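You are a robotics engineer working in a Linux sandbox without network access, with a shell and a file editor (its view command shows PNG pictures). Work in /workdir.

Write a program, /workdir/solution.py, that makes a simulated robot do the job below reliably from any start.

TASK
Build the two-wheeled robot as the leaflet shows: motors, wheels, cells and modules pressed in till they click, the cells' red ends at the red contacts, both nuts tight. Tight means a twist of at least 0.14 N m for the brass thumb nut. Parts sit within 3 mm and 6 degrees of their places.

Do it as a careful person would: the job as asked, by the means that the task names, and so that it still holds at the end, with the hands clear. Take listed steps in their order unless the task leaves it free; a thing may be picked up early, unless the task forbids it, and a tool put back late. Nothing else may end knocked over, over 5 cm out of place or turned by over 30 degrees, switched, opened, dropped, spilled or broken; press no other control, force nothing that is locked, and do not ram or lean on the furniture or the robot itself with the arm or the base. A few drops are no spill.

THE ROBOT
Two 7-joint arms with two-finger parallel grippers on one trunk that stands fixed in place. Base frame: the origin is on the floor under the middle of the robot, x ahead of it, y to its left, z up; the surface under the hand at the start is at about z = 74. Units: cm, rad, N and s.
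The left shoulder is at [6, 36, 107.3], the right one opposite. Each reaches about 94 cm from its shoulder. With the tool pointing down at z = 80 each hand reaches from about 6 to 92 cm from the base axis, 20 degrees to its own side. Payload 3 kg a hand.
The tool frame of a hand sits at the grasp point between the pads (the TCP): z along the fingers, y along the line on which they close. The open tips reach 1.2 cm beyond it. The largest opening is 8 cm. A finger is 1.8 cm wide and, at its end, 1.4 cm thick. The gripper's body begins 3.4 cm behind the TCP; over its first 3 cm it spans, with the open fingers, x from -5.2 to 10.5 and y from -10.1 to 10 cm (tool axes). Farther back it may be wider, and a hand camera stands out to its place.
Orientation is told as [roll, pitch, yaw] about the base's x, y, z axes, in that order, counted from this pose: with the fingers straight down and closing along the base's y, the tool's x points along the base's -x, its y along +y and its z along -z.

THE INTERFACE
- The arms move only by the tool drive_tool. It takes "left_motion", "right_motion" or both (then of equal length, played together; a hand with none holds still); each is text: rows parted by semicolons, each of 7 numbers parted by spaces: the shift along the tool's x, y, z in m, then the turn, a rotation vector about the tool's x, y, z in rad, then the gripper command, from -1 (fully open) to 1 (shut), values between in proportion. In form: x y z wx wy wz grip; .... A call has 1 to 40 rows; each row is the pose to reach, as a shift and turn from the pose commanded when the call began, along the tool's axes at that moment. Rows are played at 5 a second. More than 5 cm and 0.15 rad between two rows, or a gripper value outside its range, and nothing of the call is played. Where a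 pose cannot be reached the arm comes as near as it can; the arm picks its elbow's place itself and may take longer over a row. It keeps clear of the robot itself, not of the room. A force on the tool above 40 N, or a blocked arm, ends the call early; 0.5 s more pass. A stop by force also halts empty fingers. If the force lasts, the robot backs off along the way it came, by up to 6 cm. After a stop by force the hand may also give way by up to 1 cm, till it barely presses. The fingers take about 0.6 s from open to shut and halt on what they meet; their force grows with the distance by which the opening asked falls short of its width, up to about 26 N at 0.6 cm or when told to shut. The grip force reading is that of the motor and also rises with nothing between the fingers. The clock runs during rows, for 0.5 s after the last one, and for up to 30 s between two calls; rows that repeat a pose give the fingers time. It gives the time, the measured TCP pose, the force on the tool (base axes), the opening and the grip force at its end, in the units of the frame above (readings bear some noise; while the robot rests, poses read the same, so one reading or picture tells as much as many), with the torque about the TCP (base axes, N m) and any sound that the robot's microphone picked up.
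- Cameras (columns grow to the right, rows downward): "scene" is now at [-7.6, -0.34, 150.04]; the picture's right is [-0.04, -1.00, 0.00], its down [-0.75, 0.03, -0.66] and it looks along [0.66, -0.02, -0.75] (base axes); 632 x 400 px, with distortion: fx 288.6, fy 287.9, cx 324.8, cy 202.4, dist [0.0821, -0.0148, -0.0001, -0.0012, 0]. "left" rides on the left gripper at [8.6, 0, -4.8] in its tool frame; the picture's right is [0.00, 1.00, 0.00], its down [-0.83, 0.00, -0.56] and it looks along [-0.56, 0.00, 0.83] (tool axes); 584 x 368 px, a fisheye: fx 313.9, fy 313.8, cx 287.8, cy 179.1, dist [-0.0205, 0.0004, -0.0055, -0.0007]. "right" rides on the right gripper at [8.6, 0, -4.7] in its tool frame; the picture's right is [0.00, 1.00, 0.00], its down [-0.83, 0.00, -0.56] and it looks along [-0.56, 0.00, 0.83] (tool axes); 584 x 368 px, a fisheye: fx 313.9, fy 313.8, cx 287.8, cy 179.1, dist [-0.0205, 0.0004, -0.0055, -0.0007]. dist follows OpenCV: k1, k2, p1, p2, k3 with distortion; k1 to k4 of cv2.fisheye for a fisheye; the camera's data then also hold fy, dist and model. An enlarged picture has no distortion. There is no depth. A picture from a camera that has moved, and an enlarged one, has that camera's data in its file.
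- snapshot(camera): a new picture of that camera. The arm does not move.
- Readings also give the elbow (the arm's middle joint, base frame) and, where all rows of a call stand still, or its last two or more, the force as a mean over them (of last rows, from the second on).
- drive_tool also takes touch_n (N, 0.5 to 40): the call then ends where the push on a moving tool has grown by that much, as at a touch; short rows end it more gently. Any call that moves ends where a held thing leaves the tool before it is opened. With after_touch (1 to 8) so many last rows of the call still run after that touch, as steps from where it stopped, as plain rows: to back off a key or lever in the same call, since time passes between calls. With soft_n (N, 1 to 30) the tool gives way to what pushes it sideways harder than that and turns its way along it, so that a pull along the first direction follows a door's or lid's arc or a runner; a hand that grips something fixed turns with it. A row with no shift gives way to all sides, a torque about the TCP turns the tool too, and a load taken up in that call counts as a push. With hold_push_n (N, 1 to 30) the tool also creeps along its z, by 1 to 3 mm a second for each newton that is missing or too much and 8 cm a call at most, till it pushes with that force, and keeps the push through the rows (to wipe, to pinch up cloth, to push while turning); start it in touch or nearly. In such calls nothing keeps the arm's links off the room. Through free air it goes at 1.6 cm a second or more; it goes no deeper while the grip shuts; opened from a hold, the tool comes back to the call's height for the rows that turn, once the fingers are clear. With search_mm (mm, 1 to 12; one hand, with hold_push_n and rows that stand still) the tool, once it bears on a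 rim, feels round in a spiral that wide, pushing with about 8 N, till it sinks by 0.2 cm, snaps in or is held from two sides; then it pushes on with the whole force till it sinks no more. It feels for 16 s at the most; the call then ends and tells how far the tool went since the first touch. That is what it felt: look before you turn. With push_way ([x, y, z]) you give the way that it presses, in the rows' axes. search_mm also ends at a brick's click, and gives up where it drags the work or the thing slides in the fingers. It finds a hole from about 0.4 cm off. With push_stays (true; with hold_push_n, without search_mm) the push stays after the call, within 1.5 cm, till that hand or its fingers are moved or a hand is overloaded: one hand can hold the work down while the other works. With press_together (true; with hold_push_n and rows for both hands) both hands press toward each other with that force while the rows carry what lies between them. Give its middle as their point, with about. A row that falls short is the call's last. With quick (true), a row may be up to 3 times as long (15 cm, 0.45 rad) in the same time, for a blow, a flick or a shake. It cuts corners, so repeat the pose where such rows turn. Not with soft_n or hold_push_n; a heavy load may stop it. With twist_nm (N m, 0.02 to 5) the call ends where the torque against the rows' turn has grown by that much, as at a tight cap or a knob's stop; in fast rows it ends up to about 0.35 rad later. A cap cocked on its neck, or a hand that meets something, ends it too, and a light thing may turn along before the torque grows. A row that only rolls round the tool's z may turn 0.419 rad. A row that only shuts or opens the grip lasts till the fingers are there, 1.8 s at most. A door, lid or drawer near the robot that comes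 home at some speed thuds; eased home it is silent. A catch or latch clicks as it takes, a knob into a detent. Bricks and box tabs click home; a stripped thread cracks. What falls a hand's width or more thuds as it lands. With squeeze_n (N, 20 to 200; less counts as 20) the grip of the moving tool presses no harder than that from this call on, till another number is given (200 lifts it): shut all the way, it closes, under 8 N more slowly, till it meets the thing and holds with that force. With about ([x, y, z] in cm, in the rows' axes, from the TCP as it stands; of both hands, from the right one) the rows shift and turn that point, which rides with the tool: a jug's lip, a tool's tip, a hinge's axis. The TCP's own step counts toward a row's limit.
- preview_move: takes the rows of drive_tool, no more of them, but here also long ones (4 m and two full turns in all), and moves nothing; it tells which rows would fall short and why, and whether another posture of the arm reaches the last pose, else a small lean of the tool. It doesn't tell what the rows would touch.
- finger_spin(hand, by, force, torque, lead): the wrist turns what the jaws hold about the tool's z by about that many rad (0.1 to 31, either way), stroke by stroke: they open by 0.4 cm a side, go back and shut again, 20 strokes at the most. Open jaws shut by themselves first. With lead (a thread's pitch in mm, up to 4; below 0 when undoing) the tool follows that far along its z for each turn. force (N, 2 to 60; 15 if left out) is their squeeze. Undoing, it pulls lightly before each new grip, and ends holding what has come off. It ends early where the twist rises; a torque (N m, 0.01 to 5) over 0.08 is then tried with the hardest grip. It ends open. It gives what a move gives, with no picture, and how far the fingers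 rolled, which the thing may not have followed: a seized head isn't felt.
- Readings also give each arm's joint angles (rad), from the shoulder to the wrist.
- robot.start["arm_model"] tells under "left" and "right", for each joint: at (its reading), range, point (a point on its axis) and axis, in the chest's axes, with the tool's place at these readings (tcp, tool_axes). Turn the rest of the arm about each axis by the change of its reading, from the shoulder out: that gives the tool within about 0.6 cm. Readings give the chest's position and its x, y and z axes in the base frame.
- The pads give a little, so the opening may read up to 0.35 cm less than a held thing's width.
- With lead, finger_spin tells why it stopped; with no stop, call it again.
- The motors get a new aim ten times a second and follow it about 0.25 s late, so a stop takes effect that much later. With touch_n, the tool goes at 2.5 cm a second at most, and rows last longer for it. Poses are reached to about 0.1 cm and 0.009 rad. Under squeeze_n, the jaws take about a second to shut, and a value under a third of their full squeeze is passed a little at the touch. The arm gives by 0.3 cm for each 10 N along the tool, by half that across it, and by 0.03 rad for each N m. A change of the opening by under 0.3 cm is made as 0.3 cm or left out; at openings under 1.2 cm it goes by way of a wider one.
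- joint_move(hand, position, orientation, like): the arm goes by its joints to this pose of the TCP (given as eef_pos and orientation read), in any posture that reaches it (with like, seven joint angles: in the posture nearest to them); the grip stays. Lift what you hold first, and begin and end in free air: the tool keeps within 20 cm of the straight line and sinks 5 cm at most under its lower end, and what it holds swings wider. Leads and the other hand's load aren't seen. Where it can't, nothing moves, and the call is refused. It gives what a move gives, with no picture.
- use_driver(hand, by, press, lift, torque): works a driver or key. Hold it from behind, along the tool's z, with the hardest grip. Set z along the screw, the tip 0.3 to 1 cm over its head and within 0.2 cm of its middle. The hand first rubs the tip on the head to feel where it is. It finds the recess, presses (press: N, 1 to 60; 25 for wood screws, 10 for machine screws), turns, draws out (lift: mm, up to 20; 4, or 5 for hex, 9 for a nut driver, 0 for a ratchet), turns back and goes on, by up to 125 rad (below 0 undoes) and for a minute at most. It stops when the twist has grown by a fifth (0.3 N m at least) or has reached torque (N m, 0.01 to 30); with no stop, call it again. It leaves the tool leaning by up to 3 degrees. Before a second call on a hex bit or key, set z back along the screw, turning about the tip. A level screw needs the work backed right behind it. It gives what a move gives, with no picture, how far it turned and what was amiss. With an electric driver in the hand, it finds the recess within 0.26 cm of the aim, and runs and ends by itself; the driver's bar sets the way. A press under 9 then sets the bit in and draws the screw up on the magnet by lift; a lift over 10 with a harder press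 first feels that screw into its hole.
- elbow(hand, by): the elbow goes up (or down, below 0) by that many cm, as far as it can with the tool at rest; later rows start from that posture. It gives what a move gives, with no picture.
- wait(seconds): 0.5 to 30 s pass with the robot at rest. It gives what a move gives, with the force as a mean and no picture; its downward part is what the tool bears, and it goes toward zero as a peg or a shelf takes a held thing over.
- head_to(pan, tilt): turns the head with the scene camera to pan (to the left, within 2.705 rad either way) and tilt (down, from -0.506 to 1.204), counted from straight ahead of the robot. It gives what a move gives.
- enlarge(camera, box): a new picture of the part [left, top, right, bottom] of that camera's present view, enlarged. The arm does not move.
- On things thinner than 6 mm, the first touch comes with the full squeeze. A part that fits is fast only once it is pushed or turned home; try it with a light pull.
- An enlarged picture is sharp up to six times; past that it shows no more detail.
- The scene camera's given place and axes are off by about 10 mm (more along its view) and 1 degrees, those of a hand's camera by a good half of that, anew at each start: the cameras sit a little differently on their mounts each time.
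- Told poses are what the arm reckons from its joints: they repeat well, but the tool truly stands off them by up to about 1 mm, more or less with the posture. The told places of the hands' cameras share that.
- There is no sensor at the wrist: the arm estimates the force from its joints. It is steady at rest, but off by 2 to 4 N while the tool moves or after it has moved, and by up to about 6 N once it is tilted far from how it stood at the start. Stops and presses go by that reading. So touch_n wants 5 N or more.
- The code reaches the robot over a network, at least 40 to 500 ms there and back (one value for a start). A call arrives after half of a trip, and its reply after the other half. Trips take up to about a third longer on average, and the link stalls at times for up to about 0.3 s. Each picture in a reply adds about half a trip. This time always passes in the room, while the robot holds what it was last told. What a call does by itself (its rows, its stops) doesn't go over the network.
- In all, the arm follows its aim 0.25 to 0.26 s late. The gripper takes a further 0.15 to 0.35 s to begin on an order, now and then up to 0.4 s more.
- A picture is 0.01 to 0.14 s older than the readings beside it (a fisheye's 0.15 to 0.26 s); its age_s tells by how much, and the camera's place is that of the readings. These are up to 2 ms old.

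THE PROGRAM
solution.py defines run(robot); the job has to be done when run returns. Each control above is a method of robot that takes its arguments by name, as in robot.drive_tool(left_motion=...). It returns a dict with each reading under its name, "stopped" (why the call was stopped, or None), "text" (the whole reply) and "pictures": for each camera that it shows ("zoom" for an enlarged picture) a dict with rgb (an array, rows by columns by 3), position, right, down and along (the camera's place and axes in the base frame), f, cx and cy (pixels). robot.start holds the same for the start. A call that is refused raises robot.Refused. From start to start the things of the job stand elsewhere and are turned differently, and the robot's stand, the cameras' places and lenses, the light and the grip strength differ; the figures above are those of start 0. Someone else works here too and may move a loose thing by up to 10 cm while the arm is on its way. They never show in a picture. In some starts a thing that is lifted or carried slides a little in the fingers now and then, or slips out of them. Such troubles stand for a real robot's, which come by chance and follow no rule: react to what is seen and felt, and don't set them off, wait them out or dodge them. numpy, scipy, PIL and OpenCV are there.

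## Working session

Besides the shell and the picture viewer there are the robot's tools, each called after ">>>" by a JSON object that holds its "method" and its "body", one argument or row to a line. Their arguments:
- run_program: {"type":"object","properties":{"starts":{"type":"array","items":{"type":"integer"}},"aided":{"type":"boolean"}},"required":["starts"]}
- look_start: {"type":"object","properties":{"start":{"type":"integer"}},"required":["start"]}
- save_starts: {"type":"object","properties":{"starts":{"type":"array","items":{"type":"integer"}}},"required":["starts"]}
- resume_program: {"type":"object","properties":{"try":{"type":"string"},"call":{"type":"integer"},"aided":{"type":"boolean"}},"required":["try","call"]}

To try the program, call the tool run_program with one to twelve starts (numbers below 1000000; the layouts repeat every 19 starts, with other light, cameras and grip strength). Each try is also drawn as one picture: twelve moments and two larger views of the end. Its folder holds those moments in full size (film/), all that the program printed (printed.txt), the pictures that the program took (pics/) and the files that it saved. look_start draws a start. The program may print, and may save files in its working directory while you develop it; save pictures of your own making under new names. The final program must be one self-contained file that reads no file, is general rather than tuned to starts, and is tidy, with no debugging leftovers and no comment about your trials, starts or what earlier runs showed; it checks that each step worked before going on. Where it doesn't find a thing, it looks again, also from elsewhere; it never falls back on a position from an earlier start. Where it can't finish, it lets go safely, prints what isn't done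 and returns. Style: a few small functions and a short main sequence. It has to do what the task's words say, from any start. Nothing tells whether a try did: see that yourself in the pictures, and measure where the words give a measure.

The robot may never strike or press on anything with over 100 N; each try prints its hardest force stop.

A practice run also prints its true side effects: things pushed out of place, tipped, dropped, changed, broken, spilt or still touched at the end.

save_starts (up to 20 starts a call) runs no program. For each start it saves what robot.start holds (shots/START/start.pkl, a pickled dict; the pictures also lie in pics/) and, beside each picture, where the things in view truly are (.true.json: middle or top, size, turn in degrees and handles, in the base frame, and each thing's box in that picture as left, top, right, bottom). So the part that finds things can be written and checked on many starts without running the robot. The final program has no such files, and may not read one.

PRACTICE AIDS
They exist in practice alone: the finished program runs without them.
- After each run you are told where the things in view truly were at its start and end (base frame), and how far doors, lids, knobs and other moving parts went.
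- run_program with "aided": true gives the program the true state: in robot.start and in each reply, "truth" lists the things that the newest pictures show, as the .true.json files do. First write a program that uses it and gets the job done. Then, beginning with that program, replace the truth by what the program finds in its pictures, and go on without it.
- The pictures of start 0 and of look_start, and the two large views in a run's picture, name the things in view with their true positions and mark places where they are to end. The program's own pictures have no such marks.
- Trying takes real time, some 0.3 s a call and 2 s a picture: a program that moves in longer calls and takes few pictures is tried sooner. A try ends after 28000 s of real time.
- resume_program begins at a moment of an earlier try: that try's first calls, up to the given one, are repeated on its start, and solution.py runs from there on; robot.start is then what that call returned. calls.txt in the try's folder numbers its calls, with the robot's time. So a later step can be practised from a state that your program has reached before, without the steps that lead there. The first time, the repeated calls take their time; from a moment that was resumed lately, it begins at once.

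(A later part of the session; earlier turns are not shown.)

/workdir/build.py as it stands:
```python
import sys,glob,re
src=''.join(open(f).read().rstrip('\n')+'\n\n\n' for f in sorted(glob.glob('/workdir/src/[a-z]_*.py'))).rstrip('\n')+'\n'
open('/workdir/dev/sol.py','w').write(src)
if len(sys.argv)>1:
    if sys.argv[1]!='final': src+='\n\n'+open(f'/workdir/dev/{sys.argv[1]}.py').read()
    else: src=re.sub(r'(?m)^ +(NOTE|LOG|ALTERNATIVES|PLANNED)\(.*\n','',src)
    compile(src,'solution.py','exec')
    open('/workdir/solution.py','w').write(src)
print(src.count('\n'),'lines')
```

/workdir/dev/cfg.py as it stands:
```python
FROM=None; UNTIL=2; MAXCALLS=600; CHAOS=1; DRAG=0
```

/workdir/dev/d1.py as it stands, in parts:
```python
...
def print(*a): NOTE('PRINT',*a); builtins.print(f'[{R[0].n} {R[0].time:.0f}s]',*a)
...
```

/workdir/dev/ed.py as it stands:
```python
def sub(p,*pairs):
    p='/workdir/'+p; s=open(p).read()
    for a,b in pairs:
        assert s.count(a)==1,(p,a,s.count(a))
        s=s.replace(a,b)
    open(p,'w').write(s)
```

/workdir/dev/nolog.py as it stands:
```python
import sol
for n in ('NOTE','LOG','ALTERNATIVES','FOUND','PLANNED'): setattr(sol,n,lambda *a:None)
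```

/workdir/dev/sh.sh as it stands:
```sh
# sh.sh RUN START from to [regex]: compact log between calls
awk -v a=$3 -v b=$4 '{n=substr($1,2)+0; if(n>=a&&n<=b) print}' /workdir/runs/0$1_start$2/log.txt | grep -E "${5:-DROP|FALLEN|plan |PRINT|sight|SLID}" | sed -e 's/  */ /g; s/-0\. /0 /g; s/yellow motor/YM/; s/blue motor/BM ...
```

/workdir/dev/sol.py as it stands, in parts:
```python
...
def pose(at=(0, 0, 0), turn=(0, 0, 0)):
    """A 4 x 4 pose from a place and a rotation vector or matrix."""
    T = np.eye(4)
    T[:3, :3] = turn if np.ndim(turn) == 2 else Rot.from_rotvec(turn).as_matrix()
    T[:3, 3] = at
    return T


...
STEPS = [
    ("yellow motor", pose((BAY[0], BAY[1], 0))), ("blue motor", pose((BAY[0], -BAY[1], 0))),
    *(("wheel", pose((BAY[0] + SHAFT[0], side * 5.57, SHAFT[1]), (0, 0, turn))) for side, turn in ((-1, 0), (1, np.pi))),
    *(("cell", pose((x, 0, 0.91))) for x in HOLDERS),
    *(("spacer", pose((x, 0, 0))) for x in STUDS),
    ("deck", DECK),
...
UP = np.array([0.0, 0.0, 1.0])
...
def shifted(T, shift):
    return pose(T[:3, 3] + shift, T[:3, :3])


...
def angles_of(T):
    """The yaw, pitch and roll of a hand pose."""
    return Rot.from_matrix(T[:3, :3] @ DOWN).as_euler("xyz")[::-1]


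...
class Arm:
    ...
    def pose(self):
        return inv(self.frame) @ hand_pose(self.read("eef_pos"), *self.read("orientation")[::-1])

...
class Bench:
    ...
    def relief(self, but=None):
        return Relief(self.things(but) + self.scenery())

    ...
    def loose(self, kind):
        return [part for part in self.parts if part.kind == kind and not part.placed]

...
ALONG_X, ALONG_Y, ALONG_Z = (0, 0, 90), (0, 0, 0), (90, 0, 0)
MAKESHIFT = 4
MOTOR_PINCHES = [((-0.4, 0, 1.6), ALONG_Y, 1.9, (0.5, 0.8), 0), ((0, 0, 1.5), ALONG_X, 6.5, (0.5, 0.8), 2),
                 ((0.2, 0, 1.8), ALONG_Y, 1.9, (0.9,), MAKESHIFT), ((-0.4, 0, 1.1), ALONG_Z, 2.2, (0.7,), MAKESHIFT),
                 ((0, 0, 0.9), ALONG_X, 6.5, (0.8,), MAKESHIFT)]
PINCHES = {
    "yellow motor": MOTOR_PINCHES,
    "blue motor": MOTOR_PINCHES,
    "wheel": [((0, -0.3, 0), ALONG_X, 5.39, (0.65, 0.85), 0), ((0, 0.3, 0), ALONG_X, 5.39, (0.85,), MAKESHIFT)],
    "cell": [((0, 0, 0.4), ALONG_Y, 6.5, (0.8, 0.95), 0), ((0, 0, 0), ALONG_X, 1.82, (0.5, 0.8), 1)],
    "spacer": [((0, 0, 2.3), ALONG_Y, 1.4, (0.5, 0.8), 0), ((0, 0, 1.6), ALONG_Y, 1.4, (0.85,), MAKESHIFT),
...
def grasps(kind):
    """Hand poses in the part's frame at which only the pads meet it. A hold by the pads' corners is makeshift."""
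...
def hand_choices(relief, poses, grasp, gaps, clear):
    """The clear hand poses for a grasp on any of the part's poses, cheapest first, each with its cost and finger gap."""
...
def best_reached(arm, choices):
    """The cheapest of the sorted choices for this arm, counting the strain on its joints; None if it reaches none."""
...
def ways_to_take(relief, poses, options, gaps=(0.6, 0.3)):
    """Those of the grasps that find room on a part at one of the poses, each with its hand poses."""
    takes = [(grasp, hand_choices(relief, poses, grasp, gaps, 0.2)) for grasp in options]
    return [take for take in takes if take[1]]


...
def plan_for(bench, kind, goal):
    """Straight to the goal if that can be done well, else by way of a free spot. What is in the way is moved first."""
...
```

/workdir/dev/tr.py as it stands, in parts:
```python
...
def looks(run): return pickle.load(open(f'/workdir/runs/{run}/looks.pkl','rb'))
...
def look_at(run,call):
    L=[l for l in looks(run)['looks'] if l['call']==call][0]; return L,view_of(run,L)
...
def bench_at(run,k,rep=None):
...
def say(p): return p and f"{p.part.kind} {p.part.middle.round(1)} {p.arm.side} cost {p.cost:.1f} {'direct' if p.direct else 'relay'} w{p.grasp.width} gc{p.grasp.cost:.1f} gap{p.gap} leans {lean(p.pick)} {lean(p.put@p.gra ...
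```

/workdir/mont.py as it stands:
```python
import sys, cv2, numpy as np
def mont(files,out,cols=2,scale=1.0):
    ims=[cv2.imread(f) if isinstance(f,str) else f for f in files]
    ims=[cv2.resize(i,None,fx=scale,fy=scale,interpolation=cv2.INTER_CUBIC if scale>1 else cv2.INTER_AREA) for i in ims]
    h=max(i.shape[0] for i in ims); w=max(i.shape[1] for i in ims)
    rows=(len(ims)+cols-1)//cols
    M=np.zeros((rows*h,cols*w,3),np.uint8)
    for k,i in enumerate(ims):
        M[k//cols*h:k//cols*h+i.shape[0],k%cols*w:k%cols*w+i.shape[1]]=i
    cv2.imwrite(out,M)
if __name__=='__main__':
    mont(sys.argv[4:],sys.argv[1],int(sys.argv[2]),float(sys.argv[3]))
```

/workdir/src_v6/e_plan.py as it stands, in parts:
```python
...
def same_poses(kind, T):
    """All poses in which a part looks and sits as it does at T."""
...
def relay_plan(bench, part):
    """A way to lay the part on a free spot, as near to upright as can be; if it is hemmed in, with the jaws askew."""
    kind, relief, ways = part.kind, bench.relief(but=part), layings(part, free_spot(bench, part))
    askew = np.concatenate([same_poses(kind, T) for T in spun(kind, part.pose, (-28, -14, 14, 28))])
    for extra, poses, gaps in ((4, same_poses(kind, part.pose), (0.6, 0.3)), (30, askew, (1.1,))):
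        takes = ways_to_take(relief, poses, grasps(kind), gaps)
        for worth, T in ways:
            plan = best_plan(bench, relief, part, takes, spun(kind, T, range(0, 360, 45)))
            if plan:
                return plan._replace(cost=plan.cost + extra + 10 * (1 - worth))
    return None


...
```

```bash
cd /workdir; python build.py final; for s in 0 1 7 11 12 123; do echo "== $s"; bash dev/sh.sh 34 $s 0 999 "FALLEN|PRINT|STEP|sight.*(1[0-9][0-9]\.)" 150 | sed -E 's/\[[^]]*\] up/up/; s/truth \[[^]]*\]//' ; done
```

```text
1835 lines
== 0
[48] STEP 0 YM at call 48
[60] PRINT YM: dropped on purpose
[70] FALLEN YM up [-0.01 0 1. ] yaw -8 seen 0.65 q 2.18  tilt 0 yaw -98.0
[107] STEP 1 BM at call 107
[116] PRINT BM: dropped on purpose
[127] FALLEN BM up [0 -1. -0.] yaw 65 seen 0.30 q 0.81  tilt 90 yaw -118.0
[181] PRINT BM: it is not found
[207] FALLEN BM up [0.01 -1. 0. ] yaw -116 seen 0.70 q 2.12  tilt 90 yaw -118.0
[232] FALLEN BM up [0. -1. -0.01] yaw -180 seen 0.73 q 2.01  tilt 90 yaw 177.0
[252] FALLEN BM up [-0.02 0.01 1. ] yaw 89 seen 0.69 q 2.36  tilt 0 yaw 0.0
[279] STEP 2 wheel at call 279
[279] PRINT Stopped: until. Not done: wheel, wheel, cell, cell, spacer, spacer, deck, nut, nut, screen, driver, buzzer, sensor, controller.
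== 1
[48] STEP 0 YM at call 48
[57] PRINT YM: dropped on purpose
[74] FALLEN YM up [-0.04 -0.87 0.5 ] yaw -4 seen 0.61 q 2.06  tilt 119 yaw 90.0
[74] PRINT YM: it leaves no hand room to take it
[101] FALLEN YM up [-0.03 -0.87 0.5 ] yaw -4 seen 0.62 q 1.91  tilt 119 yaw 90.0
[101] PRINT YM: it leaves no hand room to take it
[129] FALLEN YM up [-0.03 -0.86 0.51] yaw -4 seen 0.57 q 1.76  tilt 119 yaw 90.0
[129] PRINT YM: it leaves no hand room to take it
[157] FALLEN YM up [-0.03 -0.87 0.49] yaw -4 seen 0.63 q 1.68  tilt 119 yaw 90.0
[157] PRINT Stopped: the YM leaves no hand room to take it. Not done: yellow motor, BM, wheel, wheel, cell, cell, spacer, spacer, deck, nut, nut, scre
== 7
[48] STEP 0 YM at call 48
[62] PRINT YM: dropped on purpose
[72] FALLEN YM up [-0.01 0. 1. ] yaw -23 seen 0.64 q 2.02  tilt 0 yaw -113.0
[98] STEP 1 BM at call 98
[107] PRINT BM: dropped on purpose
[117] FALLEN BM up [-0.02 0.02 1. ] yaw 50 seen 0.67 q 2.30  tilt 0 yaw -40.0
[139] STEP 2 wheel at call 139
[139] PRINT Stopped: until. Not done: wheel, wheel, cell, cell, spacer, spacer, deck, nut, nut, screen, driver, buzzer, sensor, controller.
== 11
[48] STEP 0 YM at call 48
[61] PRINT YM: dropped on purpose
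[71] FALLEN YM up [-0.01 0. 1. ] yaw 88 seen 0.70 q 2.01  tilt 0 yaw -2.0
[93] STEP 1 BM at call 93
[101] PRINT BM: dropped on purpose
[112] FALLEN BM up [0. -1. -0.] yaw -88 seen 0.72 q 2.07  tilt 90 yaw -91.0
[133] FALLEN BM up [0 -1. 0.] yaw -90 seen 0.74 q 2.15  tilt 90 yaw -92.0
[139] PRINT BM: it slipped out of the fingers
[149] FALLEN BM up [0 -1. 0.] yaw -94 seen 0.75 q 2.19  tilt 90 yaw -96.0
[173] FALLEN BM up [-0.02 0.01 1. ] yaw -0 seen 0.68 q 2.25  tilt 0 yaw -90.0
[201] STEP 2 wheel at call 201
[201] PRINT Stopped: until. Not done: wheel, wheel, cell, cell, spacer, spacer, deck, nut, nut, screen, driver, buzzer, sensor, controller.
== 12
[48] STEP 0 YM at call 48
[58] PRINT YM: dropped on purpose
[68] FALLEN YM up [-0.01 -0.74 -0.67] yaw 0 seen 0.57 q 2.05  tilt 48 yaw -90.0
[107] STEP 1 BM at call 107
[116] PRINT BM: dropped on purpose
[127] FALLEN BM up [0.06 -0.02 -1. ] yaw -20 seen 0.57 q 1.82  tilt 177 yaw 70.0
[133] PRINT BM: it was not gripped as meant
[143] FALLEN BM up [0.14 0. -0.99] yaw -81 seen 0.57 q 1.77  tilt 172 yaw 9.0
[156] FALLEN BM up [0.15 -0.99 0. ] yaw -86 seen 0.63 q 1.53  tilt 90 yaw 95.0
[156] PRINT BM: it leaves no hand room to take it
[184] FALLEN BM up [0.16 -0.99 0. ] yaw -86 seen 0.61 q 1.53  tilt 90 yaw 95.0
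[184] PRINT BM: it leaves no hand room to take it
[212] FALLEN BM up [0.16 -0.99 0. ] yaw -86 seen 0.61 q 1.47  tilt 90 yaw 95.0
[212] PRINT BM: it leaves no hand room to take it
[240] FALLEN BM up [0.16 -0.99 0.01] yaw -86 seen 0.57 q 1.36  tilt 90 yaw 95.0
[253] FALLEN BM up [0.17 -0.98 0.01] yaw -91 seen 0.59 q 1.41  tilt 90 yaw 90.0
[277] FALLEN BM up [0. -1. -0.] yaw -92 seen 0.75 q 2.18  tilt 90 yaw -95.0
[302] FALLEN BM up [-0.01 0. 1. ] yaw -180 seen 0.72 q 2.04  tilt 0 yaw 90.0
[328] STEP 2 wheel at call 328
[328] PRINT Stopped: until. Not done: wheel, wheel, cell, cell, spacer, spacer, deck, nut, nut, screen, driver, buzzer, sensor, controller.
== 123
[48] STEP 0 YM at call 48
[57] PRINT YM: dropped on purpose
[67] FALLEN YM up [-0.01 0 1. ] yaw -89 seen 0.72 q 2.37  tilt 0 yaw -179.0
[92] STEP 1 BM at call 92
[100] PRINT BM: it slipped out of the fingers
[110] FALLEN BM up [-0.01 0. 1. ] yaw 158 seen 0.68 q 2.14  tilt 0 yaw 68.0
[149] STEP 2 wheel at call 149
[149] PRINT Stopped: until. Not done: wheel, wheel, cell, cell, spacer, spacer, deck, nut, nut, screen, driver, buzzer, sensor, controller.
```

```bash
cd /workdir/dev; cat > t38.py <<'E'
from tr import *
import sol
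def state(run,k,call,kind):
    b=bench_at(run,k); F=[f for f in looks(run)['fits'] if f['call']==call and f['name']==kind]
    f=max(F,key=lambda f:f['seen']); p=b.loose(kind)[0]; p.pose=f['T']; return b,p
for run,k,call,kind in (('034_start1',0,74,'yellow motor'),('034_start12',1,156,'blue motor')):
  for extra in ([],[((0,y,1.1),ALONG_X,6.5,(0.9,),MAKESHIFT) for y in (-0.45,0.45)]):
    sol.PINCHES[kind]=MOTOR_PINCHES+extra; grasps.cache_clear()
    b,p=state(run,k,call,kind); rel=b.relief(but=p)
    print(run,p.middle,p.pose[2,:3],len(extra),[len([1 for g in grasps(kind) if hand_choices(rel,p.pose[None],g,(0.6,0.3),c)]) for c in (0.2,0.1,0,-0.1)],say(plan_for(b,kind,STEPS[k][1])))
L,v=look_at('034_start1',72); cv2.imwrite('/workdir/m.png',np.clip(v.rgb*170,0,255).astype('uint8')[:,:,::-1])
E
python t38.py
```

```text
034_start1 [-1.919  1.802  0.857] [-0.036 -0.867  0.498] 0 [5, 12, 16, 18] yellow motor [-1.9  1.8  0.9] right cost 16.3 relay w6.5 gc6.0 gap0.6 leans 40 20
034_start1 [-1.919  1.802  0.857] [-0.036 -0.867  0.498] 2 [7, 14, 20, 22] yellow motor [-1.9  1.8  0.9] right cost 16.3 relay w6.5 gc6.0 gap0.6 leans 40 20
034_start12 [-2.152 -0.912  2.084] [ 0.153 -0.988  0.002] 0 [0, 0, 0, 0] None
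034_start12 [-2.152 -0.912  2.084] [ 0.153 -0.988  0.002] 2 [0, 0, 0, 0] None
```

View /workdir/m.png

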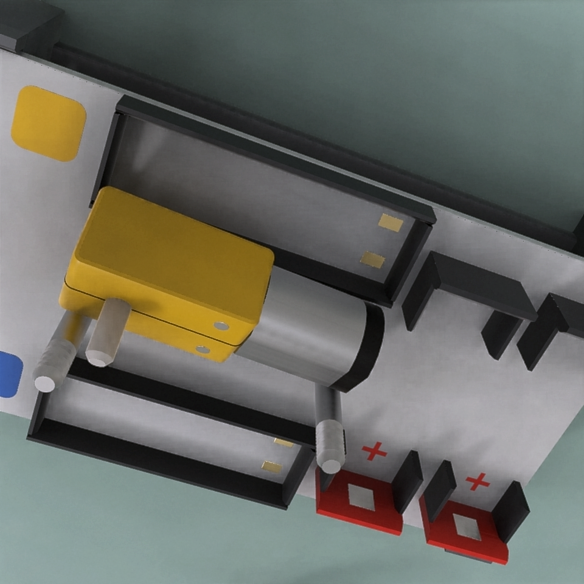

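```bash
cd /workdir/dev; cat > t38.py <<'E'
from tr import *
import sol
def state(run,k,call,kind):
    b=bench_at(run,k); F=[f for f in looks(run)['fits'] if f['call']==call and f['name']==kind]
    f=max(F,key=lambda f:f['seen']); p=b.loose(kind)[0]; p.pose=f['T']
    X=[f for f in looks(run)['fits'] if f['call']==call and f['name']=='x']; print([round(x['seen'],2) for x in X])
    p.pose=max(X,key=lambda x:x['seen'])['guess']; return b,p
for run,k,call,kind in (('034_start1',0,74,'yellow motor'),('034_start12',1,156,'blue motor')):
  for extra in ([],[((0,y,1.1),ALONG_X,6.5,(0.9,),MAKESHIFT) for y in (-0.45,0.45)]):
    sol.PINCHES[kind]=MOTOR_PINCHES+extra; grasps.cache_clear()
    b,p=state(run,k,call,kind); rel=b.relief(but=p)
    print(run,p.middle,p.pose[2,:3],len(extra),[len([1 for g in grasps(kind) if hand_choices(rel,p.pose[None],g,(0.6,0.3),c)]) for c in (0.2,0.1,0,-0.1)],say(plan_for(b,kind,STEPS[k][1])))
    tk=ways_to_take(rel,p.pose[None],grasps(kind))
    for g,ch in tk[:8]: print('    ',g.width,g.cost,np.degrees(angles_of(ch[0][1])).round(),[bool(best_reached(a,ch)) for a in b.arms])
E
python t38.py
```

```text
[0.0, np.float64(0.57)]
034_start1 [-1.92   1.154  1.983] [-0.036  0.867 -0.498] 0 [0, 2, 7, 9] None
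[0.0, np.float64(0.57)]
034_start1 [-1.92   1.154  1.983] [-0.036  0.867 -0.498] 2 [2, 4, 11, 13] yellow motor [-1.9  1.2  2. ] right cost 17.4 relay w6.5 gc8.0 gap0.6 leans 2 30
     6.5 8 [86.  0.  2.] [True, True]
     6.5 8 [-94.  -0.  -2.] [True, True]
[np.float64(0.72), 0.0]
034_start12 [-2.152 -0.912  2.084] [ 0.153 -0.988  0.002] 0 [0, 0, 0, 0] None
[np.float64(0.72), 0.0]
034_start12 [-2.152 -0.912  2.084] [ 0.153 -0.988  0.002] 2 [0, 0, 0, 0] None
```

```bash
cd /workdir/dev; cat > e.py <<'E'
from ed import sub
sub('src/e_plan.py',('''as near to upright as can be; if it is hemmed in, with the jaws askew."""''','''as near to upright as can be; if it is hemmed in, with the jaws askew or higher up."""'''),
('''    for extra, poses, gaps in ((4, same_poses(kind, part.pose), (0.6, 0.3)), (30, askew, (1.1,))):
''','''    square, higher = (same_poses(kind, shifted(part.pose, lift * UP)) for lift in (0, 0.35))
    for extra, poses, gaps in ((4, square, (0.6, 0.3)), (30, askew, (1.1,)), (45, higher, (0.6, 0.3))):
'''))
E
python e.py; cd ..; python build.py; cd dev; python t38.py | grep 034; cat t24.py
```

```text
1847 lines
034_start1 [-1.92   1.154  1.983] [-0.036  0.867 -0.498] 0 [0, 2, 7, 9] yellow motor [-1.9  1.2  2. ] right cost 54.4 relay w6.5 gc4.0 gap0.6 leans 2 30
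034_start1 [-1.92   1.154  1.983] [-0.036  0.867 -0.498] 2 [2, 4, 11, 13] yellow motor [-1.9  1.2  2. ] right cost 17.4 relay w6.5 gc8.0 gap0.6 leans 2 30
034_start12 [-2.152 -0.912  2.084] [ 0.153 -0.988  0.002] 0 [0, 0, 0, 0] None
034_start12 [-2.152 -0.912  2.084] [ 0.153 -0.988  0.002] 2 [0, 0, 0, 0] None
# Monte Carlo: can a part that fell near its way be taken?
from tr import *
def state(rng):
    s=rng.integers(19); k=rng.integers(16); b=bench_of(s)
    for kind,goal in STEPS[:k]: q=b.loose(kind)[0]; q.pose=goal; q.placed=True
    kind,goal=STEPS[k]; part=b.loose(kind)[0]; relief=b.relief(but=part); a=part.middle
    while True:
        at=a+(goal[:3,3]-a)*rng.choice((0,0,rng.uniform(0,0.8)))+rng.normal(0,4,3)
        R=restings(kind); T=R[0] if kind=='deck' or rng.random()<0.4 else R[rng.integers(len(R))]; T=pose((*at[:2],0),(0,0,rng.uniform(0,6.3)))@T
        if Relief(b.things(part)+b.scenery()).room(carry(T,part.shape.wires)*(1,1,0)+(0,0,TABLE+0.1),0.1)>0: break
    part.pose=T
    for o in b.loose(kind)[1:]: o.kind='other'
    return s,k,b,part,goal
if __name__=='__main__':
    bad=[]; t=time.time()
    for i in range(int(sys.argv[1]),int(sys.argv[2])):
        s,k,b,part,goal=state(np.random.default_rng(i))
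        def can():
            takes=ways_to_take(b.relief(but=part),same_poses(part.kind,part.pose),grasps(part.kind))
            return any(best_reached(a,p) for g,p in takes[:40] for a in b.arms)
        if not can():
            p=relay_plan(b,part); b.parts=[q for q in b.parts if q.placed or q is part]; alone=can(); bad.append((p is None,alone))
            print(i,s,k,part.kind,part.middle.round(1),part.pose[2,:3].round(1),round(np.degrees(yaw_of(part.pose))),p and round(p.cost),'NEIGHBOUR' if alone else '',flush=True)
    print(len(bad),np.sum(bad,0),f'{time.time()-t:.0f}s')
```

```bash
cd /workdir; echo "FROM=None; UNTIL=16; MAXCALLS=1500; CHAOS=0; DRAG=0" > dev/cfg.py; python build.py final; cp solution.py final_v3.py; rm -rf src_v6; cp -r src src_v6
```

```text
1836 lines
```

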